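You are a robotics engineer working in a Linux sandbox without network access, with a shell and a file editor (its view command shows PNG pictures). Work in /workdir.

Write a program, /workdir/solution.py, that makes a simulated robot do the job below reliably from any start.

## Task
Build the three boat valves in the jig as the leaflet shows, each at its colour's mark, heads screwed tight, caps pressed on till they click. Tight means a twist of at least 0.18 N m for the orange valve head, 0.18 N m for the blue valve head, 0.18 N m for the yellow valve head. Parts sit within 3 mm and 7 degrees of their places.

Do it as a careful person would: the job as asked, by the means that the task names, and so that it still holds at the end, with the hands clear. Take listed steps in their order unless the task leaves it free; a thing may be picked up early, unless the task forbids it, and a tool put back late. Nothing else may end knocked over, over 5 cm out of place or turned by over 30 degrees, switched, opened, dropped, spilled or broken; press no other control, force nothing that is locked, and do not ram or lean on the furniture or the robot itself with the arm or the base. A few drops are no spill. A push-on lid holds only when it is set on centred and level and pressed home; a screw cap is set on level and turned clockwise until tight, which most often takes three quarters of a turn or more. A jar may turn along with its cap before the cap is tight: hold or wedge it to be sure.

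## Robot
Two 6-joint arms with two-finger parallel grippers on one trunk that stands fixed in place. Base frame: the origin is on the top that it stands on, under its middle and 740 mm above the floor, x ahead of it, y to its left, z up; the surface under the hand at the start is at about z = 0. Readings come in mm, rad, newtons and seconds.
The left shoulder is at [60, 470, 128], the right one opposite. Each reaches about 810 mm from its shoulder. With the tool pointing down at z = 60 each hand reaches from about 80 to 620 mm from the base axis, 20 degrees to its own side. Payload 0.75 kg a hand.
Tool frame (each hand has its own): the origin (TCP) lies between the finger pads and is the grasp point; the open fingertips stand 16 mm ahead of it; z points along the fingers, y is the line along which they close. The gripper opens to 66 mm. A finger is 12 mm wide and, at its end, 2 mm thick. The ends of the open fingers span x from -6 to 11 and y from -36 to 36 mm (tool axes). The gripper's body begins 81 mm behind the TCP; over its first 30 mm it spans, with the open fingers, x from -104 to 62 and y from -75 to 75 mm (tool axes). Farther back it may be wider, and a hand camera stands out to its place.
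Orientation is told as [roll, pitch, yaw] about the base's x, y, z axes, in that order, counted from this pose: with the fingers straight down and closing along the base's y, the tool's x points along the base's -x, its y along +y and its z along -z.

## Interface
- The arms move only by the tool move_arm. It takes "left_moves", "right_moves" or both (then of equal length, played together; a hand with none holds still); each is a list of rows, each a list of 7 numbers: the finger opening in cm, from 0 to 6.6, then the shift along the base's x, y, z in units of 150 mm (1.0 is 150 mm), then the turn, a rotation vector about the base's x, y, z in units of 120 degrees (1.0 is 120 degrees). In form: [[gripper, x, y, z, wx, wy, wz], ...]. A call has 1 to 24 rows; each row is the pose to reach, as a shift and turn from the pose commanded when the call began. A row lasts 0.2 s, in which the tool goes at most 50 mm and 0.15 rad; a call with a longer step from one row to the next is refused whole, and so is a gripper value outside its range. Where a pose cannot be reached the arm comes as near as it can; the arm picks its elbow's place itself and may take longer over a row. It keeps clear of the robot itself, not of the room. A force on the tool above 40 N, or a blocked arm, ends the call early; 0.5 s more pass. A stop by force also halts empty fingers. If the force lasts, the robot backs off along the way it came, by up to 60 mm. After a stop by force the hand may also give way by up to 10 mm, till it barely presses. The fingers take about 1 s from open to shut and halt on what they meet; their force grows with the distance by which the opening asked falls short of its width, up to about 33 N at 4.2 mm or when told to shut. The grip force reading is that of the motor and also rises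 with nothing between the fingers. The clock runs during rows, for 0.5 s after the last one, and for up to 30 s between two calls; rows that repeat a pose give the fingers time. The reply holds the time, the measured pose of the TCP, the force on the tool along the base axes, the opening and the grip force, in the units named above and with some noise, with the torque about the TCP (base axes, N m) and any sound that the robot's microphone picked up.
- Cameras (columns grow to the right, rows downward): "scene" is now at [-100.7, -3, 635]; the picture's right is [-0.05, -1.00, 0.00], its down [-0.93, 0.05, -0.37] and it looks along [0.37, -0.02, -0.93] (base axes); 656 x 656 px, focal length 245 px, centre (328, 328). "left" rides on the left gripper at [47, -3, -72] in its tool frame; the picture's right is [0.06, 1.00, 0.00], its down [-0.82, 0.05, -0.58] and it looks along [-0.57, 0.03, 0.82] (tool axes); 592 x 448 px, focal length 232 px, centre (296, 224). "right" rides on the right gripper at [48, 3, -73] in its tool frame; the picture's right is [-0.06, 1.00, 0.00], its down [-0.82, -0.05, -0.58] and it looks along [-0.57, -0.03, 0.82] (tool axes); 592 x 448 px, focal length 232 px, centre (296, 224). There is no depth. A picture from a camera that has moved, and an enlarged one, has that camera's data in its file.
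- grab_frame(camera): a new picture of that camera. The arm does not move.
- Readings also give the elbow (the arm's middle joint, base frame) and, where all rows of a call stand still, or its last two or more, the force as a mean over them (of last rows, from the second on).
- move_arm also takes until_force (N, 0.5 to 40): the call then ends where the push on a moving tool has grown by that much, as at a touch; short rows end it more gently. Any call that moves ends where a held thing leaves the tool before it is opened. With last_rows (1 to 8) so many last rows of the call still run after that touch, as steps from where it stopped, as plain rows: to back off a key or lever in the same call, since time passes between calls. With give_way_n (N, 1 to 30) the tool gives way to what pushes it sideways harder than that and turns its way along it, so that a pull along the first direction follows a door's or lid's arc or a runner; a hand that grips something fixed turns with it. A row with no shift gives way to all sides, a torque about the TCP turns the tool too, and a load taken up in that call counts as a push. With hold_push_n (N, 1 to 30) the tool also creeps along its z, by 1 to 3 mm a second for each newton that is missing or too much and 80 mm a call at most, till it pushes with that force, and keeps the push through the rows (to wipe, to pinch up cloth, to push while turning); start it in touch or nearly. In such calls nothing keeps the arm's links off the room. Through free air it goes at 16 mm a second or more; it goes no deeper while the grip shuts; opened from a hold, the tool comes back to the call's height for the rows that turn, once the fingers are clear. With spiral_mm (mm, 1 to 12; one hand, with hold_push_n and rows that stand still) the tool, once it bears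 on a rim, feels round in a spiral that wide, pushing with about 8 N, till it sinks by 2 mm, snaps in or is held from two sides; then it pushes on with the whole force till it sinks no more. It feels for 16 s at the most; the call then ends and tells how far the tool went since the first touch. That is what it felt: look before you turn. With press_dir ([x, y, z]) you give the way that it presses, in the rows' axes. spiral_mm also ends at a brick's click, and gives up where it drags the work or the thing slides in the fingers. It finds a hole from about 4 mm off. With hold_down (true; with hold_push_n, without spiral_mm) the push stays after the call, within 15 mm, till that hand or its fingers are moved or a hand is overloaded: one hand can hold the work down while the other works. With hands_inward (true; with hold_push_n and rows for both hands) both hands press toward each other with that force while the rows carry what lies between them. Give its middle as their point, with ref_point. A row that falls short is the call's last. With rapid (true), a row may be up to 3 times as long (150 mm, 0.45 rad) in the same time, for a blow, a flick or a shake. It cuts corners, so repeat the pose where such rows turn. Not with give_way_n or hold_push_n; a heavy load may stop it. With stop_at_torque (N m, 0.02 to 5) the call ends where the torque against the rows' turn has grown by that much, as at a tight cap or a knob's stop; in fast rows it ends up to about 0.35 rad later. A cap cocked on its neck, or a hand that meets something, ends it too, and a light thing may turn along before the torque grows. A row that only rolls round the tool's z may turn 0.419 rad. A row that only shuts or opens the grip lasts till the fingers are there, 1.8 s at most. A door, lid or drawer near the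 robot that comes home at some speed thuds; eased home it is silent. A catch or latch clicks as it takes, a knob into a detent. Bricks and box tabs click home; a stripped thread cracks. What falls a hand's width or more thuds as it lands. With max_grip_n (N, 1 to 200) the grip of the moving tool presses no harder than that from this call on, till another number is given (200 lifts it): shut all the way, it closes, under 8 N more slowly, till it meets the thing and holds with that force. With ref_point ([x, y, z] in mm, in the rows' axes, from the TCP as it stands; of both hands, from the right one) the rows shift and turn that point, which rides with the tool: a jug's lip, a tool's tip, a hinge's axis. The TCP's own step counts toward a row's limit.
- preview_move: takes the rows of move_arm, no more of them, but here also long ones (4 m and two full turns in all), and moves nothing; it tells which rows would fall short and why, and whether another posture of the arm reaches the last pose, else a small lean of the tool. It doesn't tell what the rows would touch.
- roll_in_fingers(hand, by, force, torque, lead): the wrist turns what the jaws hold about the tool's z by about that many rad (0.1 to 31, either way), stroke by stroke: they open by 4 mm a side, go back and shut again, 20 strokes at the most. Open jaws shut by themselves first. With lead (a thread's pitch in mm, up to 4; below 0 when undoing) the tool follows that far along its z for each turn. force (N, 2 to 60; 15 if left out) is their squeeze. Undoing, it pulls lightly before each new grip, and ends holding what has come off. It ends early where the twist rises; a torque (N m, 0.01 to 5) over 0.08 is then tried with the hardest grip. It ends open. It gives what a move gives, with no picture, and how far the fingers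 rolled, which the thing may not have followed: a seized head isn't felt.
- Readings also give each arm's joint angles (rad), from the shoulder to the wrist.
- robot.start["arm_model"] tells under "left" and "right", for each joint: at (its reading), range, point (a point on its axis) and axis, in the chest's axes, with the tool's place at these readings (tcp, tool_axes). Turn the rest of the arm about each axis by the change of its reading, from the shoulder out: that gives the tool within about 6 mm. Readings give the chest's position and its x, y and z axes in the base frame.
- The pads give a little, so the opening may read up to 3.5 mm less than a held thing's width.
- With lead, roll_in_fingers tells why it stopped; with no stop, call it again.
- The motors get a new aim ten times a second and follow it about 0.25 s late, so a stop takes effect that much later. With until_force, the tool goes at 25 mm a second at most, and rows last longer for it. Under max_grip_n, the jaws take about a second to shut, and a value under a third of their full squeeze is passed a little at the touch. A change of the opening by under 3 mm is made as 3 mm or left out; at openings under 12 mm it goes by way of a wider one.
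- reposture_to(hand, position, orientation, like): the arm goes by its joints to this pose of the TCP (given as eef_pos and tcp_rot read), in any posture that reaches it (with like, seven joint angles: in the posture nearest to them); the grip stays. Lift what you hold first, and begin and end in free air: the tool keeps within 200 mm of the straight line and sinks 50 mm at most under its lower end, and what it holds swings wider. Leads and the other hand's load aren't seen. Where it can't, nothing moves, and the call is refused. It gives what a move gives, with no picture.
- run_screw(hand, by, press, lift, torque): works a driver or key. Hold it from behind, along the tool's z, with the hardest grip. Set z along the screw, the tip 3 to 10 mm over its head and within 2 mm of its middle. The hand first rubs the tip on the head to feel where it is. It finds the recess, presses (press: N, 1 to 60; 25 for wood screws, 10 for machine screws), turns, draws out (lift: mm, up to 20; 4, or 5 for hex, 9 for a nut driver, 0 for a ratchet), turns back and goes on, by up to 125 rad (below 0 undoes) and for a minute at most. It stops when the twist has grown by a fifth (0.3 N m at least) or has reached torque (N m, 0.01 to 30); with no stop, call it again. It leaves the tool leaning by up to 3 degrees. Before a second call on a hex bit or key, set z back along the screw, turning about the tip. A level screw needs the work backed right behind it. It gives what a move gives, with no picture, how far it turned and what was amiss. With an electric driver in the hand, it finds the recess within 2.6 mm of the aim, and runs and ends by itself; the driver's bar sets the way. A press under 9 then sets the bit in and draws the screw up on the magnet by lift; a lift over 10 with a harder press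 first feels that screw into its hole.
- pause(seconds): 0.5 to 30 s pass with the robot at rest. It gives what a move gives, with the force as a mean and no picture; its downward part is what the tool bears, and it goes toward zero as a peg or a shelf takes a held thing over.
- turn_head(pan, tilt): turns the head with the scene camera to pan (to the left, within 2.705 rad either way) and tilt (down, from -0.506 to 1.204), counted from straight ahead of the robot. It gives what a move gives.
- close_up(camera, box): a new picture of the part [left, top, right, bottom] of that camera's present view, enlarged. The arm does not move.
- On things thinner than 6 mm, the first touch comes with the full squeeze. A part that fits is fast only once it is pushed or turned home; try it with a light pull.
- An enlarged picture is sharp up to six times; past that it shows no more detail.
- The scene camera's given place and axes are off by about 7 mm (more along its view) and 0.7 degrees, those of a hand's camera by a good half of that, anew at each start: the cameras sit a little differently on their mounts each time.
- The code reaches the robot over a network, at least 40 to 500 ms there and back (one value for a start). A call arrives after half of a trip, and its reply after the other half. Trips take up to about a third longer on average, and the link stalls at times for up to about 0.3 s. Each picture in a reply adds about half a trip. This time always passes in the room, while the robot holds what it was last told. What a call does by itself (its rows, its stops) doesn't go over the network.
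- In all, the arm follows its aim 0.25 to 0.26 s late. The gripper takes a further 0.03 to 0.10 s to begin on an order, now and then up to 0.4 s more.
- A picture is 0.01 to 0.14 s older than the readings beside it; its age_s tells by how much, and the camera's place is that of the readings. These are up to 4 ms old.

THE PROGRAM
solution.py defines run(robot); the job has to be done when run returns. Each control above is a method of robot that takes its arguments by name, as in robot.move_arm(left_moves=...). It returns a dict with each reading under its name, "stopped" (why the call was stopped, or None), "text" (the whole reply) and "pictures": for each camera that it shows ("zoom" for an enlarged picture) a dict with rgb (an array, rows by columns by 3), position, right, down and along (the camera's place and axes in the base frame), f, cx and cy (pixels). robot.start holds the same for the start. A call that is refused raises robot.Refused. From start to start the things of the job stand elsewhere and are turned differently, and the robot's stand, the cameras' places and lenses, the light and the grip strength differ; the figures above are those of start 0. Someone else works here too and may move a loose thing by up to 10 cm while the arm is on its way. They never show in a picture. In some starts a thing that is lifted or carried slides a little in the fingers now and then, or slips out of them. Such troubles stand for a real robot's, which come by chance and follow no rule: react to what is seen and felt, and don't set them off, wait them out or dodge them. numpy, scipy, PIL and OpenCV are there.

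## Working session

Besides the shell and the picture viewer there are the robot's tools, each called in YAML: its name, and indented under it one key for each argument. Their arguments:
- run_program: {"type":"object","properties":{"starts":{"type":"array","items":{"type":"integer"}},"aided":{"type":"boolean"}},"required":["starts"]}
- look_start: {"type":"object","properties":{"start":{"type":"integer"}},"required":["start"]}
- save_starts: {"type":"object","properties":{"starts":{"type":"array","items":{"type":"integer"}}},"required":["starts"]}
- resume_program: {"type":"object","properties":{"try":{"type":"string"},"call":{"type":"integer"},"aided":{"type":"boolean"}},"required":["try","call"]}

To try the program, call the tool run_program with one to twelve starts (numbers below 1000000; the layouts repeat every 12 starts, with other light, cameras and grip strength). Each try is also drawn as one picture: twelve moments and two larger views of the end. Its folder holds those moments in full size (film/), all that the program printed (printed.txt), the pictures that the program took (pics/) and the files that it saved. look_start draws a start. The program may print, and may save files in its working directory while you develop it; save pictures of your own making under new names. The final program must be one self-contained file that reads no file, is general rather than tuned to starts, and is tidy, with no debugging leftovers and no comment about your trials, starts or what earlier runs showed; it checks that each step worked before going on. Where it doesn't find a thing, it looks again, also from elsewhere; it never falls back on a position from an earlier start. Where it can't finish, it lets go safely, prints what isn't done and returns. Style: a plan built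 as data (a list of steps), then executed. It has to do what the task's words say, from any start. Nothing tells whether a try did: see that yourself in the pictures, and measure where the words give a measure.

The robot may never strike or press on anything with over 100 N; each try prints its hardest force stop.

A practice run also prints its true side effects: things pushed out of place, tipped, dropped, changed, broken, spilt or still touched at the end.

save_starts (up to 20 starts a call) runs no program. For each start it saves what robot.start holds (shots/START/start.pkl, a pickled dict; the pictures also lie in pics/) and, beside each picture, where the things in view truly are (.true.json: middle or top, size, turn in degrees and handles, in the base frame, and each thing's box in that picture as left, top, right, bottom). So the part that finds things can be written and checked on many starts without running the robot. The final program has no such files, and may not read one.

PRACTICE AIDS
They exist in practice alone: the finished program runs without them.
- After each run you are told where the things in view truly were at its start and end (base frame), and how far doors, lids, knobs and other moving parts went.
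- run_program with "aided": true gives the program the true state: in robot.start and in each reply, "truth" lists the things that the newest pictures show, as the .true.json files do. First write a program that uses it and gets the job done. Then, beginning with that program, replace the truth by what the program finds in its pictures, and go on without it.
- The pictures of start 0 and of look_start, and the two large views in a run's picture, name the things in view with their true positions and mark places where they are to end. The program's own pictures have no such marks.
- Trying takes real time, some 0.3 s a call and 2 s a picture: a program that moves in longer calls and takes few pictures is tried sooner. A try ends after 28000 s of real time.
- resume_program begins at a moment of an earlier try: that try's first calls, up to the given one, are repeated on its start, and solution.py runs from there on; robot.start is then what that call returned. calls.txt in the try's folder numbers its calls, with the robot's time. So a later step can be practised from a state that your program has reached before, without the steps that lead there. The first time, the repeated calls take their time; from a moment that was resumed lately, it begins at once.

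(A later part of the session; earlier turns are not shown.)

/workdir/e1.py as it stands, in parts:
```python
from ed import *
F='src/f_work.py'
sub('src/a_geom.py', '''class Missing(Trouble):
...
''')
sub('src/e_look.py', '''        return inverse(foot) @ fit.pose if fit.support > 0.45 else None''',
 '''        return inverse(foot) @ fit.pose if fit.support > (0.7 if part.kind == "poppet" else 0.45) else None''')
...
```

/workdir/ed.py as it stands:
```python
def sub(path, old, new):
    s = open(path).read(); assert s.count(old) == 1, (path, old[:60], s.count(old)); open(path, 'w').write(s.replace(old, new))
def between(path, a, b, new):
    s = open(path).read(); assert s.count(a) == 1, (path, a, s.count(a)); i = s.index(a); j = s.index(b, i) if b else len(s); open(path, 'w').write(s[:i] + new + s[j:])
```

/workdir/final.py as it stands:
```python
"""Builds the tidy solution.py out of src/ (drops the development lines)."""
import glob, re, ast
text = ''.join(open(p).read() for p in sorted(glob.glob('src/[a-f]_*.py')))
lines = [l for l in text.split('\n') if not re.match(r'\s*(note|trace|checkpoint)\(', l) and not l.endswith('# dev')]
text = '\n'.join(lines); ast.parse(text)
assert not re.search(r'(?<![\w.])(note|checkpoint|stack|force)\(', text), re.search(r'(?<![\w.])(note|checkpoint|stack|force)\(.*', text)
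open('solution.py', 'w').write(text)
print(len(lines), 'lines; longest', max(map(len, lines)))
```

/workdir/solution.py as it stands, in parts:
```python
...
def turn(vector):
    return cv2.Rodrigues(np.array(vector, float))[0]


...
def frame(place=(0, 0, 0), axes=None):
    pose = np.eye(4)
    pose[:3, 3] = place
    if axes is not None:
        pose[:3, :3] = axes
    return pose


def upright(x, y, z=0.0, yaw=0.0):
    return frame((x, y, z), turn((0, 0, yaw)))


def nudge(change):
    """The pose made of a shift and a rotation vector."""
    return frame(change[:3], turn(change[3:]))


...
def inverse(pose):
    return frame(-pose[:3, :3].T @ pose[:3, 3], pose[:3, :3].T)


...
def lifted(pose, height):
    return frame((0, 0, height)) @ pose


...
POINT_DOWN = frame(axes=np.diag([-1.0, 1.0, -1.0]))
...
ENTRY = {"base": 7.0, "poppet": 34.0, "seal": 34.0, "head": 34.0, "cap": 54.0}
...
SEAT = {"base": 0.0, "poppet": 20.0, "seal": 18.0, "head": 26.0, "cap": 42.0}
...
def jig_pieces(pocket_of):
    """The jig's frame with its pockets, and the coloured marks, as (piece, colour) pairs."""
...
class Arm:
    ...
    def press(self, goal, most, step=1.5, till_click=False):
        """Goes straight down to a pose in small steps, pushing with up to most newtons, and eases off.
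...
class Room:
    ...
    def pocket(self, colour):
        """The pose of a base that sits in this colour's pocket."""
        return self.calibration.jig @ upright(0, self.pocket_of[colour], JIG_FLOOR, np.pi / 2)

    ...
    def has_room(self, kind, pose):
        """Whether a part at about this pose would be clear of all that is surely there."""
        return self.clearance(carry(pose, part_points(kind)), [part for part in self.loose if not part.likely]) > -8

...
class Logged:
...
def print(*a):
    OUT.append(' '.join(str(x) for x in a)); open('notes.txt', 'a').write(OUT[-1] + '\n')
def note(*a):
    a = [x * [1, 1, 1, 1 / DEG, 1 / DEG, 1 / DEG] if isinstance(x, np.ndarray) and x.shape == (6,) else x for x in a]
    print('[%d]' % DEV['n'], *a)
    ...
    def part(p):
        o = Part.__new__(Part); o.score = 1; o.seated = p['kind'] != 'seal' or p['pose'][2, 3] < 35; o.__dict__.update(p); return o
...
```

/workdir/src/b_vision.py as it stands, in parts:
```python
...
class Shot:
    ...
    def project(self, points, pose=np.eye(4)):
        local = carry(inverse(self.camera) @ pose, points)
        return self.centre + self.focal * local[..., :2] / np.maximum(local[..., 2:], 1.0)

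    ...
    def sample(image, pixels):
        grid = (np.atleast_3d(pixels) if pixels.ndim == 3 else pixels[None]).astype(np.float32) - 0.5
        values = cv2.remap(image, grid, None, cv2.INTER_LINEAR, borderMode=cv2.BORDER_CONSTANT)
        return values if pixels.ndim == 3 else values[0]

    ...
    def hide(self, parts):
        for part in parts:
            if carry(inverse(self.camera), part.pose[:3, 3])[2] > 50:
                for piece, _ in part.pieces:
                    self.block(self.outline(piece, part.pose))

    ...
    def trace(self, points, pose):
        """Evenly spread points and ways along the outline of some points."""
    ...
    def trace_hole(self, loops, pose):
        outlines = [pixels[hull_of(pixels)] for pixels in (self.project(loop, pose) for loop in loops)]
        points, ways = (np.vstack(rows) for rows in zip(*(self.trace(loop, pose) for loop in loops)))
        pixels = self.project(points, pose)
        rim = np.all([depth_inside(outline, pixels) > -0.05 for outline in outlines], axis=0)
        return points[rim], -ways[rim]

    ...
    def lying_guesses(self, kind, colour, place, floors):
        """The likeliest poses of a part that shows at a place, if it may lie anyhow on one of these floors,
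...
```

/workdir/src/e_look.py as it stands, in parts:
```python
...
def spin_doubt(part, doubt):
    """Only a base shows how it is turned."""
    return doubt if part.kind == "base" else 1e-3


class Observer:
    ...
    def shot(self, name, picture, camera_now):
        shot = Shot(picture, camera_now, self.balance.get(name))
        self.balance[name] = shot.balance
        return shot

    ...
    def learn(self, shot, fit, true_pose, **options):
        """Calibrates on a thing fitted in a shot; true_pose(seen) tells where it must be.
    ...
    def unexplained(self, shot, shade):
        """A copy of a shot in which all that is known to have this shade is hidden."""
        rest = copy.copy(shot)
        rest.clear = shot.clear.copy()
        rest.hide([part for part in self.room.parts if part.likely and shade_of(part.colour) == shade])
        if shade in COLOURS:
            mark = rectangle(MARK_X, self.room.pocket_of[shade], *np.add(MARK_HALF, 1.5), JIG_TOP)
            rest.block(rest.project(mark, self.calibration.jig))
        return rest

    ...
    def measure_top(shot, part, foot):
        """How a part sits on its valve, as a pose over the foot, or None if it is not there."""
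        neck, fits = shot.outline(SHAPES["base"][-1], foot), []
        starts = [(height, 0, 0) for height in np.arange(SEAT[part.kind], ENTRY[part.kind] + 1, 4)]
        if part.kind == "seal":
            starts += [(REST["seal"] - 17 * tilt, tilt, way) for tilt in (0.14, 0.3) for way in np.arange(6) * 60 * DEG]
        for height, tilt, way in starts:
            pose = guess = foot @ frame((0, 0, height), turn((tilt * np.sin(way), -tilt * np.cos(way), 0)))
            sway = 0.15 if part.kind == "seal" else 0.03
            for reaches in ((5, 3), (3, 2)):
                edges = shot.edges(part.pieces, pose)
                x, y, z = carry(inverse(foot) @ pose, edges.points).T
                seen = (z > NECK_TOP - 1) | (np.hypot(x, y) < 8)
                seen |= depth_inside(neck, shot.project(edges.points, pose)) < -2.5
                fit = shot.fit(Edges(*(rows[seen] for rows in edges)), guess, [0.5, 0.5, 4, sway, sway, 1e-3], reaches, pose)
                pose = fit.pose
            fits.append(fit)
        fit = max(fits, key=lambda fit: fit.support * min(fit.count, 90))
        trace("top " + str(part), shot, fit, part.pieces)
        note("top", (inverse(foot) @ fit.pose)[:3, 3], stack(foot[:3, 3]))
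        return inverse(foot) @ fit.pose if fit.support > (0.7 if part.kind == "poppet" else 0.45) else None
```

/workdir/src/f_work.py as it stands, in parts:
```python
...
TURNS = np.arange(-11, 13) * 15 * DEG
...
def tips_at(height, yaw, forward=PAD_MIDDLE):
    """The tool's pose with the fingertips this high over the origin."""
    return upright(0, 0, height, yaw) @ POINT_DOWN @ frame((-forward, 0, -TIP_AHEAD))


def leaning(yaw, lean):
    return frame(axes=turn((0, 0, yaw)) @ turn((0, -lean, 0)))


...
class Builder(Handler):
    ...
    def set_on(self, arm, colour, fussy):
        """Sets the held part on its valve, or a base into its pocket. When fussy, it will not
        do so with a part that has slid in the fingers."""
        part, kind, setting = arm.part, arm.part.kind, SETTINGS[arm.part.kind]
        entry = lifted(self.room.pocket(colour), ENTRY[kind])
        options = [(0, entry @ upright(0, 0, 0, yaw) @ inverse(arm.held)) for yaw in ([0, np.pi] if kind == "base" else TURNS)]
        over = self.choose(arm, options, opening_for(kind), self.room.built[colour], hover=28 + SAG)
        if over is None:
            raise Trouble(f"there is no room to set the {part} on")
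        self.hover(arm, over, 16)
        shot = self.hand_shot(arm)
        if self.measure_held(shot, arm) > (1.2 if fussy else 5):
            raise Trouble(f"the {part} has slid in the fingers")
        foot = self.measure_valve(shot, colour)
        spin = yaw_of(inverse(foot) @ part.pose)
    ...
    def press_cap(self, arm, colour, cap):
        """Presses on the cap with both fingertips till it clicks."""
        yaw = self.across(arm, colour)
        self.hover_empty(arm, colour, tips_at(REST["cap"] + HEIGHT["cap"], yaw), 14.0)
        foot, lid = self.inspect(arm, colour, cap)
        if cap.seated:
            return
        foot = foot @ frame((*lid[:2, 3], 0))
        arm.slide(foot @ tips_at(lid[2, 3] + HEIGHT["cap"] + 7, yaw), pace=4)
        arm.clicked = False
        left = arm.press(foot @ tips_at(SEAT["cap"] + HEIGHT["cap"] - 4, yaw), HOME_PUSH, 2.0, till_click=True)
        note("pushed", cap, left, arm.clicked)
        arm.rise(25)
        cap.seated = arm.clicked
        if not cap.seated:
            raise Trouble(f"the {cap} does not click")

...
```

resume_program:
  try: "038_start113"
  call: 348
  aided: true

```text
start 113: the program ran to its end; ended at 819 s after 227 calls; force stops 0; side effects: none; picture: runs/040_start113/film.png
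truly, at the start (base frame, mm): orange valve base middle [351.0, 259.0, 17.0], turned -23.0 degrees; white poppet middle [454.0, 484.0, 13.0], turned -180.0 degrees; black seal middle [233.0, 236.0, 4.0], turned 144.0 degrees; blue valve base middle [370.0, -77.0, 17.0], turned 69.0 degrees; white poppet middle [187.0, 90.0, 13.0], turned 92.0 degrees; black seal middle [406.0, 120.0, 4.0], turned 22.0 degrees; yellow valve base middle [122.0, 6.0, 17.0], turned 98.0 degrees; white poppet middle [210.0, 168.0, 13.0], turned 119.0 degrees; black seal middle [493.0, 340.0, 4.0], turned 39.0 degrees; orange valve head middle [412.0, -170.0, 14.0], turned 41.0 degrees; orange dust cap middle [369.0, -313.0, 8.0], turned -34.0 degrees; blue valve head middle [34.0, -94.0, 14.0], turned -65.0 degrees; blue dust cap middle [487.0, -258.0, 8.0], turned -134.0 degrees; yellow valve head middle [284.0, -197.0, 14.0], turned -83.0 degrees; yellow dust cap middle [221.0, -275.0, 8.0], turned -89.0 degrees; leaflet middle [602.0, 1.0, 133.0], turned -91.0 degrees
truly, at the end (base frame, mm): orange valve base middle [269.0, 96.0, 30.0], turned -90.0 degrees; white poppet middle [268.0, 0.0, 46.0], turned 120.0 degrees; black seal middle [233.0, 236.0, 4.0], turned 144.0 degrees; blue valve base middle [269.0, 0.0, 30.0], turned 90.0 degrees; white poppet middle [269.0, -97.0, 46.0], turned 161.0 degrees; black seal middle [406.0, 120.0, 4.0], turned 22.0 degrees; yellow valve base middle [269.0, -96.0, 30.0], turned 90.0 degrees; white poppet middle [269.0, 95.0, 46.0], turned 118.0 degrees; black seal middle [493.0, 340.0, 4.0], turned 39.0 degrees; orange valve head middle [412.0, -170.0, 14.0], turned 41.0 degrees; orange dust cap middle [369.0, -313.0, 8.0], turned -34.0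 degrees; blue valve head middle [34.0, -94.0, 14.0], turned -65.0 degrees; blue dust cap middle [487.0, -263.0, 8.0], turned -140.0 degrees; yellow valve head middle [284.0, -197.0, 14.0], turned -83.0 degrees; yellow dust cap middle [221.0, -275.0, 8.0], turned -89.0 degrees; leaflet middle [603.0, 1.0, 133.0], turned -91.0 degrees
 white poppet right False slant 28
[480] #93 lying white poppet sup 0.84 n 51 [ 384.77 -254.16   11.67] yaw 15.4 tilt 107.7 TRUE [400.0, -251.0, 9.0] yaw -61.0 tilt 106 err [-3.39  0.49 -1.29]
[482] #94 lying white poppet sup 0.75 n 57 [ 385.15 -253.68   11.66] yaw 15.4 tilt 107.0 TRUE [400.0, -251.0, 9.0] yaw -61.0 tilt 106 err [-2.96  0.98 -1.14]
[488] gripped 11.0 12.7
[489] #95 held white poppet sup 0.41 n 27 [ 385.92 -256.1    11.51] yaw 15.3 tilt 107.0 TRUE [401.0, -253.0, 9.0] yaw -68.0 tilt 107 err [-3.18  0.52 -1.29]
[489] tips [ 1.09 -0.44 13.83]
[492] spot [ 405. -255.] 35.661814253424474
[514] lying 31 [(60, [416.0, -262.0, 13.0], 5, np.float64(0.93), np.float64(0.89), np.True_)]
[514] #96 lying white poppet sup 1.00 n 0 [ 416.14 -263.41   -0.31] yaw 90.6 tilt 5.4 TRUE [420.0, -264.0, 13.0] yaw 113.0 tilt 0 err [-4.13  1.79 -0.37]
[515] fetch white poppet right False slant 5
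[517] #97 lying white poppet sup 0.82 n 40 [ 416.66 -262.99   -0.33] yaw 90.6 tilt 3.0 TRUE [420.0, -264.0, 13.0] yaw 113.0 tilt 0 err [-3.6   1.64 -0.34]
[519] #98 lying white poppet sup 0.86 n 51 [ 416.93 -262.37   -0.58] yaw 90.7 tilt 2.6 TRUE [420.0, -264.0, 13.0] yaw 113.0 tilt 0 err [-3.63  1.81 -0.6 ]
[525] gripped 11.0 12.7
[526] #99 held white poppet sup 0.83 n 36 [ 417.1  -262.18   -0.51] yaw 90.6 tilt 2.5 TRUE [420.0, -264.0, 13.0] yaw 114.0 tilt 1 err [-3.44  2.   -0.52]
[526] tips [-0.07  0.28 18.12]
[529] spot [ 405. -255.] 4.90455619685548e-06
[543] fetch white poppet right True slant 0
[545] #100 0.96 white poppet sup 0.93 n 40 [ 406.18 -255.2    -0.85] yaw 105.0 tilt 0.7 TRUE [410.0, -256.0, 13.0] yaw 130.0 tilt 0 err [-3.97  0.76 -0.85]
[547] #101 0.96 white poppet sup 0.94 n 52 [ 406.28 -254.81   -1.32] yaw 105.0 tilt 1.1 TRUE [410.0, -256.0, 13.0] yaw 130.0 tilt 0 err [-3.96  1.11 -1.33]
[553] gripped 10.8 13.5
[554] #102 held white poppet sup 0.73 n 33 [ 406.98 -256.14   -0.13] yaw 104.9 tilt 0.1 TRUE [411.0, -258.0, 13.0] yaw 130.0 tilt 0 err [-4.04  1.86 -0.13]
[554] tips [-0.2   1.37 18.07]
[559] #103 held white poppet sup 0.94 n 34 [265.06 -93.3   65.43] yaw 135.0 tilt 0.6 TRUE [271.0, -94.0, 78.0] yaw 160.0 tilt 0 err [-5.99  0.58  0.43]
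[571] set white poppet 1.3895229890903948
[575] #108 top white poppet sup 1.00 n 22 [264.21 -95.33  31.24] yaw 89.8 tilt 0.2 TRUE [269.0, -97.0, 46.0] yaw 161.0 tilt 0 err [-4.76  1.63 -1.76]
[575] top [-0.37  0.05 17.78] [('poppet', [269.0, -97.0, 46.0], 161.0, 0), ('base', [269.0, -96.0, 30.0], 90.0, 0)]
left []
```

```bash
cd /workdir && python3 final.py && awk 'length>120{print FILENAME":"FNR": "length": "$0}' solution.py; grep -l -i "crack" runs/*/notes.txt | head; cat runs/03[3-8]*/notes.txt | grep -o "heard: [a-z ,]*" | sort | uniq -c
```

```text
1937 lines; longest 130
solution.py:342: 121:             lines += [self.trace_hole(hole, pose) for hole in (piece.holes if above else piece.hollows if below else ())]
solution.py:475: 121:         dense = cv2.GaussianBlur(self.sample(self.masks[colour] * self.clear, self.project(grid)), (0, 0), 0.38 * radius)
solution.py:1119: 121:         return fit.support > 0.5 and fit.count > 60 and self.learn(shot, fit, lambda _: self.calibration.jig) is not None
solution.py:1177: 128:             guesses = (guess for guess in first.lying_guesses(kind, shade, place, floors) if self.room.has_room(kind, guess[1]))
solution.py:1198: 130:         fit = shot.fit(pieces, part.pose, [2, 2, 2, 0.04, 0.04, spin_doubt(part, 0.05)], (8, 5, 3, 2), known=2 * np.outer(up, up))
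solution.py:1226: 125:         fit = shot.fit(part.pieces, arm.tool @ arm.held, [2, 2, 0.7, 0.008, 0.008, spin_doubt(part, 0.06)], (10, 6, 4, 2, 2))
solution.py:1237: 126:         fit = shot.fit(jig_pieces(self.room.pocket_of), self.calibration.jig, [4, 4, 2, 0.005, 0.005, 0.01], (10, 8, 5, 3, 2))
solution.py:1270: 125:                 fit = shot.fit(Edges(*(rows[seen] for rows in edges)), guess, [0.5, 0.5, 4, sway, sway, 1e-3], reaches, pose)
solution.py:1401: 122:             view = self.calibration.jig @ upright(x, sign * y, z, sign * yaw) @ nudge([0, 0, 0, 0, -lean, 0]) @ POINT_DOWN
solution.py:1652: 127:         options = [(0, entry @ upright(0, 0, 0, yaw) @ inverse(arm.held)) for yaw in ([0, np.pi] if kind == "base" else TURNS)]
    103 heard: snap
      4 heard: thud
```

```bash
cd /workdir && cat src/b_vision.py
```

```text
# ------------------------------------------------------------------ seeing

TABLE_TINT = np.array([0.79, 1.0, 0.91])
HUES = {"orange": (2, 36), "yellow": (38, 72), "blue": (200, 250)}

# Points on a thing's visible edges in its own frame, the way each edge runs (with the thing
# on its left in the picture), and the colour that the thing has there.
Edges = namedtuple("Edges", "points ways colours")
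Fit = namedtuple("Fit", "pose support count weight")


def fill(mask, outline, value):
    cv2.fillPoly(mask, [np.round((outline - 0.5) * 16).astype(np.int32)], value, shift=4)


def hull_of(pixels):
    return cv2.convexHull(pixels.astype(np.float32), clockwise=True, returnPoints=False)[:, 0]


def depth_inside(outline, pixels):
    """How far the pixels lie inside a convex outline; negative outside."""
    way = np.roll(outline, -1, 0) - outline
    inward = np.c_[way[:, 1], -way[:, 0]] / np.maximum(np.linalg.norm(way, axis=1), 1e-9)[:, None]
    return (pixels @ inward.T - (outline * inward).sum(1)).min(1)


class Shot:
    """One picture, the pose of its camera, and what can be measured in it."""

    def __init__(self, picture, camera_now, balance=None):
        self.camera_now, self.camera = camera_now, camera_now()
        self.focal, self.centre = picture["f"], np.array([picture["cx"], picture["cy"]])
        self.rgb = cv2.GaussianBlur(np.asarray(picture["rgb"], np.float32), (0, 0), 0.8)
        self.size = np.array(self.rgb.shape[1::-1])
        self.clear = np.ones(self.rgb.shape[:2], np.uint8)
        table = self.table_colour()
        self.balance = TABLE_TINT * table[1] / table if balance is None else balance
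        self.masks = self.colour_masks(table[1])

    def table_colour(self):
        """The usual colour of the greener part of what lies where the table is."""
        pixels = np.mgrid[2:self.size[0]:6, 2:self.size[1]:6].reshape(2, -1).T
        places, colours = self.on_level(pixels, 0), self.rgb[pixels[:, 1], pixels[:, 0]]
        red, green, blue = colours.T
        lead = (2 * green - red - blue) / (green + 30)
        likely = (np.abs(places[:, :2] - (280, 0)) < (380, 650)).all(1) & (green > 50)
        likely &= (blue > 0.65 * green) & (blue < 1.15 * green) & (red < 1.1 * green)
        if likely.sum() < 20:
            return TABLE_TINT * max(np.median(green), 50)
        return np.median(colours[likely & (lead >= 0.7 * np.quantile(lead[likely], 0.9))], axis=0)

    def colour_masks(self, usual):
        """What has which colour; light and dark are judged against the table nearby."""
        rgb = self.rgb * self.balance.astype(np.float32)
        hue, strength, value = np.moveaxis(cv2.cvtColor(rgb, cv2.COLOR_RGB2HSV), 2, 0)
        greenness = (rgb[..., 1] - rgb[..., 0]) / (rgb[..., 1] + 10)
        table = (greenness > 0.11) & (hue > 100) & (hue < 195) & (value > 0.4 * usual)
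        light, share = (cv2.GaussianBlur(np.float32(image[::8, ::8]), (0, 0), 6) for image in (value * table, table))
        level = cv2.resize(np.float32((light + 0.02 * usual) / (share + 0.02)), tuple(self.size))
        masks = {name: (hue > low) & (hue < high) & (strength > 0.5) & (value > 0.14 * level)
                 for name, (low, high) in HUES.items()}
        tinted = np.any(list(masks.values()), axis=0)
        masks["table"] = table & (value > 0.55 * level)
        masks["white"] = (greenness < 0.11) & (strength < 0.25) & (value > 0.62 * level)
        masks["black"] = (value < 0.45 * level) & ~tinted
        masks["dark"] = (value < 0.62 * level) & ~tinted & ~masks["table"]
        masks["lightness"] = np.where(tinted, 1, value / level)
        return {name: mask.astype(np.float32) for name, mask in masks.items()}

    def tell_rubber_from(self, jig):
        """Adds the mask of what is clearly darker than the jig's top."""
        pixels = self.project(np.vstack([rectangle(0, 0, 44, half, JIG_TOP) for half in (47, 138)]), jig)
        top = self.sample(self.masks["lightness"], pixels)[self.sample(self.clear, pixels) > 0]
        top = top[(top > 0.3) & (top < 0.75)]
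        usual = np.median(top) if len(top) > 10 else 0.55
        self.masks["rubber"] = np.clip(3.4 - 4 * self.masks["lightness"] / usual, 0, 1).astype(np.float32)

    def project(self, points, pose=np.eye(4)):
        local = carry(inverse(self.camera) @ pose, points)
        return self.centre + self.focal * local[..., :2] / np.maximum(local[..., 2:], 1.0)

    def on_level(self, pixels, z):
        """Where the rays through these pixels meet the level plane at height z."""
        flat = (np.asarray(pixels, float) - self.centre) / self.focal
        rays = np.concatenate([flat, np.ones(flat.shape[:-1] + (1,))], -1) @ self.camera[:3, :3].T
        return self.camera[:3, 3] + rays * (z - self.camera[2, 3]) / np.minimum(rays[..., 2:], -1e-3)

    def scale_at(self, point):
        """Pixels per mm at a point."""
        return self.focal / max(carry(inverse(self.camera), point)[2], 1.0)

    @staticmethod
    def sample(image, pixels):
        grid = (np.atleast_3d(pixels) if pixels.ndim == 3 else pixels[None]).astype(np.float32) - 0.5
        values = cv2.remap(image, grid, None, cv2.INTER_LINEAR, borderMode=cv2.BORDER_CONSTANT)
        return values if pixels.ndim == 3 else values[0]

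    def block(self, outline):
        """Marks a part of the picture as hidden."""
        fill(self.clear, np.clip(outline, -5000, 5000), 0)

    def hide(self, parts):
        for part in parts:
            if carry(inverse(self.camera), part.pose[:3, 3])[2] > 50:
                for piece, _ in part.pieces:
                    self.block(self.outline(piece, part.pose))

    def outline(self, piece, pose):
        pixels = self.project(np.vstack(piece.loops), pose)
        return pixels[hull_of(pixels)]

    def silhouette(self, pieces, pose, corner, size, see_through=False):
        mask = np.zeros(size[::-1], np.uint8)
        for piece, _ in pieces:
            fill(mask, self.outline(piece, pose) - corner, 1)
        if see_through:
            points = self.trace_hole(pieces[0][0].holes[0], pose)[0]
            pixels = self.project(points, pose)
            if len(pixels) > 2:
                fill(mask, pixels[hull_of(pixels)] - corner, 0)
        return mask

    def trace(self, points, pose):
        """Evenly spread points and ways along the outline of some points."""
        pixels = self.project(points, pose)
        order = hull_of(pixels)
        order = np.r_[order, order[0]]
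        lengths = np.minimum(np.linalg.norm(np.diff(pixels[order], axis=0), axis=1), 150)
        run = np.r_[0, np.cumsum(lengths)]
        marks = np.linspace(0, run[-1], int(np.clip(run[-1] / 4, 12, 160)), endpoint=False)
        side = np.searchsorted(run, marks, side="right") - 1
        ways = np.diff(points[order], axis=0)[side]
        return points[order][side] + ways * ((marks - run[side]) / lengths[side])[:, None], ways

    def trace_hole(self, loops, pose):
        outlines = [pixels[hull_of(pixels)] for pixels in (self.project(loop, pose) for loop in loops)]
        points, ways = (np.vstack(rows) for rows in zip(*(self.trace(loop, pose) for loop in loops)))
        pixels = self.project(points, pose)
        rim = np.all([depth_inside(outline, pixels) > -0.05 for outline in outlines], axis=0)
        return points[rim], -ways[rim]

    def edges(self, pieces, pose):
        """The edges of a thing that no nearer piece of it hides."""
        eye = carry(inverse(pose), self.camera[:3, 3])
        outlines = [self.outline(piece, pose) for piece, _ in pieces]
        found = []
        for index, (piece, colour) in enumerate(pieces):
            above, below = eye[2] > piece.loops[-1][0, 2], eye[2] < piece.loops[0][0, 2]
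            lines = [self.trace(np.vstack(piece.loops), pose)]
            lines += [self.trace_hole(hole, pose) for hole in (piece.holes if above else piece.hollows if below else ())]
            for loop in piece.creases:
                points, ways = self.trace(loop, pose)
                front = depth_inside(outlines[index], self.project(points, pose)) > 4
                front &= ((points - loop.mean(0)) * (eye - points))[:, :2].sum(1) > 0
                lines.append((points[front], ways[front]))
            points, ways = (np.vstack(rows) for rows in zip(*lines))
            pixels = self.project(points, pose)
            seen = np.ones(len(points), bool)
            for outline in outlines[index + 1:] if above else outlines[:index]:
                seen &= depth_inside(outline, pixels) < -2.5
            if colour is not None:
                found.append((points[seen], ways[seen], np.full(seen.sum(), colour, dtype="U8")))
        return Edges(*(np.concatenate(rows) for rows in zip(*found)))

    def search(self, edges, pose, reach):
        """Looks across each edge for the picture's edge. Returns those in view, their normals,
        the pixels found, and whether one was found."""
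        pixels = self.project(edges.points, pose)
        ways = edges.ways / np.linalg.norm(edges.ways, axis=1)[:, None]
        along = self.project(edges.points + 0.05 * ways, pose) - pixels
        out = np.c_[-along[:, 1], along[:, 0]] / np.maximum(np.linalg.norm(along, axis=1), 1e-9)[:, None]
        steps = np.arange(-reach - 2.5, reach + 2.51, 0.5)
        lines = pixels[:, None] + out[:, None] * steps[:, None]
        clear = self.sample(cv2.erode(self.clear, np.ones((5, 5), np.uint8), borderValue=0), lines) > 0
        colours = self.sample(self.rgb, lines)
        own = np.zeros(clear.shape, np.float32)
        for name in np.unique(edges.colours):
            own[edges.colours == name] = self.sample(self.masks[name], lines[edges.colours == name])
        slope = np.linalg.norm(colours[:, 6:-4] - colours[:, 4:-6], axis=2)
        steps, rows = steps[5:-5], np.arange(len(pixels))
        leaving = np.clip(own[:, :-10] - own[:, 10:], 0, 1)
        peak = (slope >= np.roll(slope, 1, 1)) & (slope >= np.roll(slope, -1, 1)) & clear[:, 5:-5] & (slope > 5)
        peak[:, [0, -1]] = False
        score = np.sqrt(slope) * peak * np.maximum(own[:, :-10], own[:, 1:-9]) * (1 + leaving)
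        best = np.clip((score * np.exp(-0.5 * (steps / reach) ** 2)).argmax(1), 1, len(steps) - 2)
        before, top, after = (slope[rows, best + k] for k in (-1, 0, 1))
        offset = steps[best] + 0.25 * (before - after) / np.minimum(before - 2 * top + after, -1e-6)
        in_view = clear[:, clear.shape[1] // 2]
        return in_view, out, pixels + out * offset[:, None], in_view & (score[rows, best] > 1)

    def fit(self, thing, guess, doubt, reaches=(10, 6, 3, 2), start=None, known=0):
        """Fits a thing (its pieces or its edges) to the picture. doubt is how far its pose may be
        from the guess: three shifts and three turns in its own axes. known is the weight of an earlier fit."""
        pose = guess if start is None else start
        prior = np.diag(1 / np.asarray(doubt, float) ** 2) + known
        weight, support, count = np.zeros((6, 6)), 0.0, 0
        for reach in reaches:
            edges = thing if isinstance(thing, Edges) else self.edges(thing, pose)
            if len(edges.points) < 8:
                break
            in_view, out, pixels, found = self.search(edges, pose, reach)
            count = int(in_view.sum())
            if found.sum() < 8:
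                return Fit(pose, 0.0, count, np.zeros((6, 6)))
            points, out, pixels = edges.points[found], out[found], pixels[found]
            for _ in range(5):
                relative = inverse(self.camera) @ pose
                local = carry(relative, points)
                miss = ((self.project(points, pose) - pixels) * out).sum(1)
                pull = np.c_[out, -(out * local[:, :2]).sum(1) / local[:, 2]] * (self.focal / local[:, 2:])
                pull = pull @ relative[:3, :3]
                slopes = np.c_[pull, np.cross(points, pull)]
                trust = 1 / (1 + (miss / (0.25 * reach)) ** 2) / max(1.0, 0.3 * reach) ** 2
                weight = slopes.T @ (slopes * trust[:, None])
                drift = change_of(inverse(guess) @ pose)
                pose = pose @ nudge(-np.linalg.solve(weight + prior, slopes.T @ (trust * miss) + prior @ drift))
            support = float((np.abs(miss) < 1.0).sum() / max(count, 1))
        return Fit(pose, support, count, weight)

    def match(self, kind, colour, pose, span):
        """Slides a part's silhouette over the picture by up to span pixels. Returns how well it
        covers its colour at best (up to 1), and the pose for that."""
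        pieces = part_pieces(kind, colour)
        pixels = np.vstack([self.outline(piece, pose) for piece, _ in pieces])
        rim = max(2, int(round(3.5 * self.scale_at(pose[:3, 3]))))
        corner = np.floor(pixels.min(0)).astype(int) - rim - 1
        size = np.ceil(pixels.max(0)).astype(int) + rim + 1 - corner
        if size.max() > 500:
            return 0.0, pose
        inside = self.silhouette(pieces, pose, corner, size, see_through=kind == "seal")
        around = cv2.dilate(inside, cv2.getStructuringElement(cv2.MORPH_ELLIPSE, (2 * rim + 1,) * 2)) - inside
        move = np.float32([[1, 0, span - corner[0]], [0, 1, span - corner[1]]])
        clear, own = (cv2.warpAffine(image, move, tuple(size + 2 * span), flags=cv2.INTER_NEAREST)
                      for image in (self.clear.astype(np.float32), self.masks[colour] * self.clear))

        def share(image, region):
            return cv2.matchTemplate(image, region.astype(np.float32), cv2.TM_CCORR) / max(region.sum(), 1)
        seen = share(clear, inside)
        score = share(own, inside) / np.maximum(seen, 0.05) - np.maximum(1 - seen / 0.6, 0)
        score -= share(own, around) / np.maximum(share(clear, around), 0.3)
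        _, best, _, spot = cv2.minMaxLoc(score)
        middle = carry(pose, (0, 0, HEIGHT[kind] / 2))
        shift = self.on_level(self.project(middle) + spot - span, middle[2]) - middle
        return best, frame(shift) @ pose

    def patches(self, colour, height):
        """The places, at a height, of those patches of a colour that may be parts, and their sizes in mm."""
        mask = cv2.morphologyEx(np.uint8(self.masks[colour] * self.clear > 0.6), cv2.MORPH_OPEN, np.ones((2, 2)))
        _, _, boxes, middles = cv2.connectedComponentsWithStats(mask)
        found = []
        for box, middle in zip(boxes[1:], middles[1:]):
            place = self.on_level(middle + 0.5, height)
            scale = self.scale_at(place)
            if 180 < box[4] / scale ** 2 < 12000 and max(box[2:4]) / scale < 220:
                found.append((place, max(box[2:4]) / scale))
        return found

    def table_share(self, place, radius):
        """How much of a ring round a place shows the table."""
        pixels = self.project(circle(radius, 0) + (*place, 0))
        clear = self.sample(self.clear, pixels) > 0
        return self.sample(self.masks["table"], pixels)[clear].sum() / max(clear.sum(), 12)

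    def standing_parts(self, kinds, colour, wanted):
        """Parts of one colour that stand on the table where wanted(place) allows,
        as (score, kind, pose), the best first."""
        found = []
        for place, size in self.patches(colour, HEIGHT[kinds[0]] / 3):
            scale = self.scale_at(place)
            for kind in kinds if wanted(place[:2]) else ():
                span = int(max(size / 2 - 0.5 * RADIUS[kind], 6) * scale) + 2
                _, pose = self.match(kind, colour, upright(*place[:2]), span)
                yaws = np.arange(0, 180, 15) * DEG if kind == "base" else [0.0]
                score, pose = max((self.match(kind, colour, upright(*pose[:2, 3], 0, yaw), int(5 * scale) + 2)
                                   for yaw in yaws), key=lambda result: result[0])
                if score > 0.55 and self.table_share(pose[:2, 3], RADIUS[kind] + 14) > 0.4:
                    found.append((score, kind, pose))
        return distinct(found)

    def crowds(self, colour, near, radius):
        """The places round a point where there is enough of a colour for a part of this radius, the densest first."""
        grid = np.moveaxis(np.mgrid[-110:111:2.0, -110:111:2.0, 20:21], 0, -1)[:, :, 0] + (*near[:2], 0)
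        dense = cv2.GaussianBlur(self.sample(self.masks[colour] * self.clear, self.project(grid)), (0, 0), 0.38 * radius)
        peaks = (dense == cv2.dilate(dense, np.ones((11, 11)))) & (dense > 0.08)
        return grid[peaks][np.argsort(-dense[peaks])][:6]

    def lying_guesses(self, kind, colour, place, floors):
        """The likeliest poses of a part that shows at a place, if it may lie anyhow on one of these floors,
        as (score, pose) pairs."""
        pixel, span, guesses = self.project(place), int((0.6 * RADIUS[kind] + 6) * self.scale_at(place)), []
        for axes in attitudes(kind):
            cloud = part_points(kind) @ axes.T
            for floor in floors:
                middle = self.on_level(pixel, floor + cloud[:, 2].mean() - cloud[:, 2].min())
                guesses.append(self.match(kind, colour, frame(middle - cloud.mean(0), axes), span))
        return [guess for guess in sorted(guesses, key=lambda guess: -guess[0]) if guess[0] > 0.15]


def evidence(fit):
    """How much speaks for a fit: the edge points that were found, less half of those that were not."""
    return fit.count * (1.5 * fit.support - 0.5)


def attitudes(kind):
    """Turns that sample the ways in which a part may lie."""
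    tilts = np.array([20, 40, 60] if kind == "seal" else [20, 45, 70, 90, 110, 135]) * DEG
    spins = np.arange(0, 180, 30) * DEG if kind == "base" else [0]
    ways = [(0, 0)] + [(way, tilt) for tilt in tilts for way in np.arange(0, 360, 30) * DEG]
    ways += [(0, np.pi)] if kind != "seal" else []
    return [Rotation.from_euler("ZYZ", (way, tilt, spin)).as_matrix() for way, tilt in ways for spin in spins]


def distinct(found):
    """The best of those finds that claim the same spot."""
    kept = []
    for score, kind, pose in sorted(found, key=lambda find: -find[0]):
        if all(apart(pose, other) > 0.7 * (RADIUS[kind] + RADIUS[name]) for _, name, other in kept):
            kept.append((score, kind, pose))
    return kept


def camera_of(picture):
    axes = np.c_[picture["right"], picture["down"], picture["along"]]
    return frame(picture["position"], Rotation.from_matrix(axes).as_matrix())


def finger_edges(opening):
    """The edges round both fingertips, in the tool frame."""
    back = np.linspace(4, 30, 12)[:, None]
    points = np.vstack([TIP_FRONT + TIP_THICK + back * EDGE_FRONT,
                        TIP_FRONT + np.linspace(0.2, 0.8, 8)[:, None] * (TIP_BACK - TIP_FRONT),
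                        TIP_BACK + back * EDGE_BACK]) + (0, opening / 2, 0)
    ways = np.repeat([-EDGE_FRONT, TIP_BACK - TIP_FRONT, EDGE_BACK], (12, 8, 12), axis=0)
    mirror = np.array([1, -1, 1])
    return Edges(np.vstack([points, points * mirror]), np.vstack([ways, -ways * mirror]), np.full(64, "black"))


def finger_outlines(opening):
    """Loops in the tool frame that cover the two fingers as the hand's camera sees them."""
    knuckle = TIP_FRONT + TIP_THICK + 48 * EDGE_FRONT
    heel = TIP_BACK + 100 * EDGE_BACK
    loop = np.array([TIP_BACK, TIP_FRONT, TIP_FRONT + TIP_THICK, knuckle, knuckle + (2, 150, 0),
                     heel + (0, 150, 0), heel]) + (0, opening / 2, 0)
    return loop, loop * (1, -1, 1)


def marks_in(shot):
    """A first pose of the jig, and where each colour's pocket lies along it, from its three marks."""
    spots = {}
    for colour in COLOURS:
        mask = (shot.masks[colour] * shot.clear).astype(np.uint8)
        spots[colour] = []
        for contour in cv2.findContours(mask, cv2.RETR_EXTERNAL, cv2.CHAIN_APPROX_SIMPLE)[0]:
            middle, sides, _ = cv2.minAreaRect(shot.on_level(contour[:, 0] + 0.5, JIG_TOP)[:, :2].astype(np.float32))
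            if 35 < max(sides) < 62 and 5 < min(sides) < 21:
                spots[colour].append(np.array(middle))
    rows = [(a, b, c) for a in spots[COLOURS[0]] for b in spots[COLOURS[1]] for c in spots[COLOURS[2]]]
    for row in rows:
        middle = np.mean(row, axis=0)
        way = max(row, key=lambda spot: np.linalg.norm(spot - middle)) - middle
        poses = [upright(*middle, 0, np.arctan2(-way[0], way[1]) + half) @ frame((-MARK_X, 0, 0))
                 for half in (0, np.pi)]
        pose = max(poses, key=lambda pose: shot.sample(shot.masks["dark"], shot.project(
            rectangle(-MARK_X, 0, 3, 130, JIG_TOP), pose)).mean())
        local = carry(inverse(pose), np.c_[row, np.zeros(3)])
        slots = np.round(local[:, 1] / POCKET_PITCH) * POCKET_PITCH
        if len(set(slots)) == 3 and np.abs(local[:, :2] - np.c_[np.full(3, MARK_X), slots]).max() < 10:
            return pose, dict(zip(COLOURS, slots))
    return None


def table_ends(shot):
    """The middle of the leaflet's foot, as a pose whose x points behind it (or None),
    and the x at which the table's back rail stands."""
    x, y = np.meshgrid(np.arange(300, 900, 3.0), np.arange(-600, 600, 5.0))
    pixels = shot.project(np.stack([x, y, 0 * x], -1))
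    table, white = (shot.sample(shot.masks[name], pixels) for name in ("table", "white"))
    table = cv2.blur(table, (5, 1)) > 0.6
    ends = np.where(table.any(1), x.shape[1] - table[:, ::-1].argmax(1), 0).clip(0, x.shape[1] - 8)
    rows = np.arange(len(ends))
    points = np.c_[x[rows, ends], y[:, 0]]
    pale = np.mean([white[rows, ends + k] for k in range(2, 8)], axis=0) > 0.4
    foot, best = points[pale & (ends > 0)], []
    for slope in np.arange(-0.4, 0.4, 0.01):
        depth = foot[:, 0] - slope * foot[:, 1]
        best = max([best] + [foot[np.abs(depth - level) < 5] for level in depth[::8]], key=len)
    rail = np.quantile(points[:, 0], 0.8) - 10
    if len(best) < 30:
        return None, rail
    slope, depth = np.polyfit(best[:, 1], best[:, 0], 1)
    middle = np.quantile(best[:, 1], (0.03, 0.97)).mean()
    return upright(depth + slope * middle, middle, 0, -np.arctan(slope)), rail


def jig_near(shot, guess, pocket_of):
    """The jig's rough pose, where the camera may look up to 9 degrees off."""
    patches = {colour: rectangle(MARK_X, y, 3, 21, JIG_TOP)[::4] for colour, y in pocket_of.items()}
    patches["white"] = np.vstack([rectangle(0, y, 24, 19, JIG_FLOOR)[::4] for y in pocket_of.values()])
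    patches["dark"] = rectangle(0, 0, 44, 140, JIG_TOP)
    patches["table"] = rectangle(0, 0, *(JIG_HALF + 12), 0)
    swings = np.arange(-0.16, 0.161, 0.0125)
    relative = inverse(shot.camera) @ guess
    poses = [shot.camera @ frame(axes=turn((a, b, 0))) @ relative for a in swings for b in swings]
    score = 0
    for colour, points in patches.items():
        pixels = np.array([shot.project(points, pose) for pose in poses])
        score = score + shot.sample((shot.masks[colour] - 0.4) * shot.clear, pixels).sum(1)
    return poses[np.argmax(score)]
```

```bash
cd /workdir && cat > e2.py <<'E'
from ed import *
B,L,F='src/b_vision.py','src/e_look.py','src/f_work.py'
sub(B,'''            lines = [self.trace(np.vstack(piece.loops), pose)]
            lines += [self.trace_hole(hole, pose) for hole in (piece.holes if above else piece.hollows if below else ())]
''','''            holes = piece.holes if above else piece.hollows if below else ()
            lines = [self.trace(np.vstack(piece.loops), pose)] + [self.trace_hole(hole, pose) for hole in holes]
''')
sub(B,'''        dense = cv2.GaussianBlur(self.sample(self.masks[colour] * self.clear, self.project(grid)), (0, 0), 0.38 * radius)
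''','''        seen = self.sample(self.masks[colour] * self.clear, self.project(grid))
        dense = cv2.GaussianBlur(seen, (0, 0), 0.38 * radius)
''')
sub(L,'''        return fit.support > 0.5 and fit.count > 60 and self.learn(shot, fit, lambda _: self.calibration.jig) is not None
''','''        seen = fit.support > 0.5 and fit.count > 60
        return seen and self.learn(shot, fit, lambda _: self.calibration.jig) is not None
''')
sub(L,'''            guesses = (guess for guess in first.lying_guesses(kind, shade, place, floors) if self.room.has_room(kind, guess[1]))
''','''            guesses = first.lying_guesses(kind, shade, place, floors)
            guesses = ((score, pose) for score, pose in guesses if self.room.has_room(kind, pose))
''')
sub(L,'''        fit = shot.fit(pieces, part.pose, [2, 2, 2, 0.04, 0.04, spin_doubt(part, 0.05)], (8, 5, 3, 2), known=2 * np.outer(up, up))
''','''        doubt = [2, 2, 2, 0.04, 0.04, spin_doubt(part, 0.05)]
        fit = shot.fit(pieces, part.pose, doubt, (8, 5, 3, 2), known=2 * np.outer(up, up))
''')
sub(L,'''        fit = shot.fit(part.pieces, arm.tool @ arm.held, [2, 2, 0.7, 0.008, 0.008, spin_doubt(part, 0.06)], (10, 6, 4, 2, 2))
''','''        doubt = [2, 2, 0.7, 0.008, 0.008, spin_doubt(part, 0.06)]
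        fit = shot.fit(part.pieces, arm.tool @ arm.held, doubt, (10, 6, 4, 2, 2))
''')
sub(L,'''        clear = shot.clear.copy()
        shot.hide(self.room.parts)
        fit = shot.fit(jig_pieces(self.room.pocket_of), self.calibration.jig, [4, 4, 2, 0.005, 0.005, 0.01], (10, 8, 5, 3, 2))
''','''        clear, doubt = shot.clear.copy(), [4, 4, 2, 0.005, 0.005, 0.01]
        shot.hide(self.room.parts)
        fit = shot.fit(jig_pieces(self.room.pocket_of), self.calibration.jig, doubt, (10, 8, 5, 3, 2))
''')
sub(L,'''        for height, tilt, way in starts:
            pose = guess = foot @ frame((0, 0, height), turn((tilt * np.sin(way), -tilt * np.cos(way), 0)))
            sway = 0.15 if part.kind == "seal" else 0.03
''','''        sway = 0.15 if part.kind == "seal" else 0.03
        doubt = [0.5, 0.5, 4, sway, sway, 1e-3]
        for height, tilt, way in starts:
            pose = guess = foot @ frame((0, 0, height), turn((tilt * np.sin(way), -tilt * np.cos(way), 0)))
''')
sub(L,'''guess, [0.5, 0.5, 4, sway, sway, 1e-3], reaches, pose)''','''guess, doubt, reaches, pose)''')
sub(F,'''            view = self.calibration.jig @ upright(x, sign * y, z, sign * yaw) @ nudge([0, 0, 0, 0, -lean, 0]) @ POINT_DOWN
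''','''            view = self.calibration.jig @ frame((x, sign * y, z)) @ leaning(sign * yaw, lean) @ POINT_DOWN
''')
sub(F,'''        entry = lifted(self.room.pocket(colour), ENTRY[kind])
        options = [(0, entry @ upright(0, 0, 0, yaw) @ inverse(arm.held)) for yaw in ([0, np.pi] if kind == "base" else TURNS)]
''','''        entry, yaws = lifted(self.room.pocket(colour), ENTRY[kind]), (0, np.pi) if kind == "base" else TURNS
        options = [(0, entry @ upright(0, 0, 0, yaw) @ inverse(arm.held)) for yaw in yaws]
''')
E
python3 e2.py && python3 final.py && awk 'length>120{print FILENAME":"FNR": "length": "$0}' solution.py; cat > t_names.py <<'E'
import ast, builtins, sys, collections
src=open('solution.py').read(); tree=ast.parse(src)
names=collections.Counter(); 
for n in ast.walk(tree):
    if isinstance(n,ast.Name) and isinstance(n.ctx,ast.Load): names[n.id]+=1
    if isinstance(n,ast.Attribute): names[n.attr]+=1
for n in ast.walk(tree):
    if isinstance(n,(ast.FunctionDef,ast.ClassDef)) and not names[n.name] and not n.name.startswith('__'): print('unused def',n.name)
for n in tree.body:
    if isinstance(n,ast.Assign):
        for t in ast.walk(n.targets[0]):
            if isinstance(t,ast.Name) and not names[t.id]: print('unused const',t.id)
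    if isinstance(n,(ast.Import,ast.ImportFrom)):
        for a in n.names:
            if not names[a.asname or a.name]: print('unused import',a.name)
mod={}; exec(src,mod)
for f in ast.walk(tree):
    if isinstance(f,ast.FunctionDef):
        st={n.id for n in ast.walk(f) if isinstance(n,ast.Name) and isinstance(n.ctx,ast.Store)}|{a.arg for a in ast.walk(f) if isinstance(a,ast.arg)}
        ld={n.id for n in ast.walk(f) if isinstance(n,ast.Name) and isinstance(n.ctx,ast.Load)}
        for u in st-ld-{'_','self'}: print('unused local',f.name,u)
import symtable
def walk(t):
    for s in t.get_symbols():
        if s.is_global() and s.is_referenced() and s.get_name() not in mod and not hasattr(builtins,s.get_name()): print('undefined',t.get_name(),s.get_name())
    for c in t.get_children(): walk(c)
walk(symtable.symtable(src,'s','exec'))
E
python3 t_names.py
```

```text
1943 lines; longest 120
unused local press_cap left
undefined top kind
undefined top shape
undefined top colour
undefined top jobs
undefined top finish
```

```bash
cd /workdir && cat > e3.py <<'E'
from ed import *
F='src/f_work.py'
sub(F,'''        left = arm.press(foot @ tips_at(SEAT["cap"]''','''        arm.press(foot @ tips_at(SEAT["cap"]''')
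sub(F,'''note("pushed", cap, left, arm.clicked)''','''note("pushed", cap, arm.clicked)''')
E
python3 e3.py && python3 final.py && python3 t_names.py | grep -v "undefined top"; cp solution.py old/solution_041.py; tail -32 solution.py
```

```text
1943 lines; longest 120
        return [step for step in PLAN if step in left or not self.room.has(step.colour, step.kind)]


# ------------------------------------------------------------------ the plan

# A step fetches a part and sets it on the valve of a colour, unless it is there already; then it finishes
# the part off and checks it. A poppet lies loose, so it is checked again just before the head hides it.
Step = namedtuple("Step", "kind colour finish")
ROUNDS = [
    [("base", Builder.check_seat)],
    [("poppet", Builder.check_seat)],
    [("seal", Builder.seat_seal)],
    [("poppet", Builder.check_seat), ("head", Builder.screw_head)],
    [("cap", Builder.press_cap)],
    [("cap", Builder.check_seat)],
]
PLAN = [Step(kind, colour, finish) for jobs in ROUNDS for colour in COLOURS for kind, finish in jobs]


def run(robot):
    builder, undone = Builder(robot), PLAN
    try:
        builder.prepare()
        for _ in range(3):
            undone = builder.work_through(undone)
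    except Trouble as trouble:
        print(f"The work cannot begin: {trouble}")
    builder.retire()
    for step in undone:
        print(f"Not done: the {step.colour} valve's {step.kind}")
    if not undone:
        print("All three valves are built.")
```

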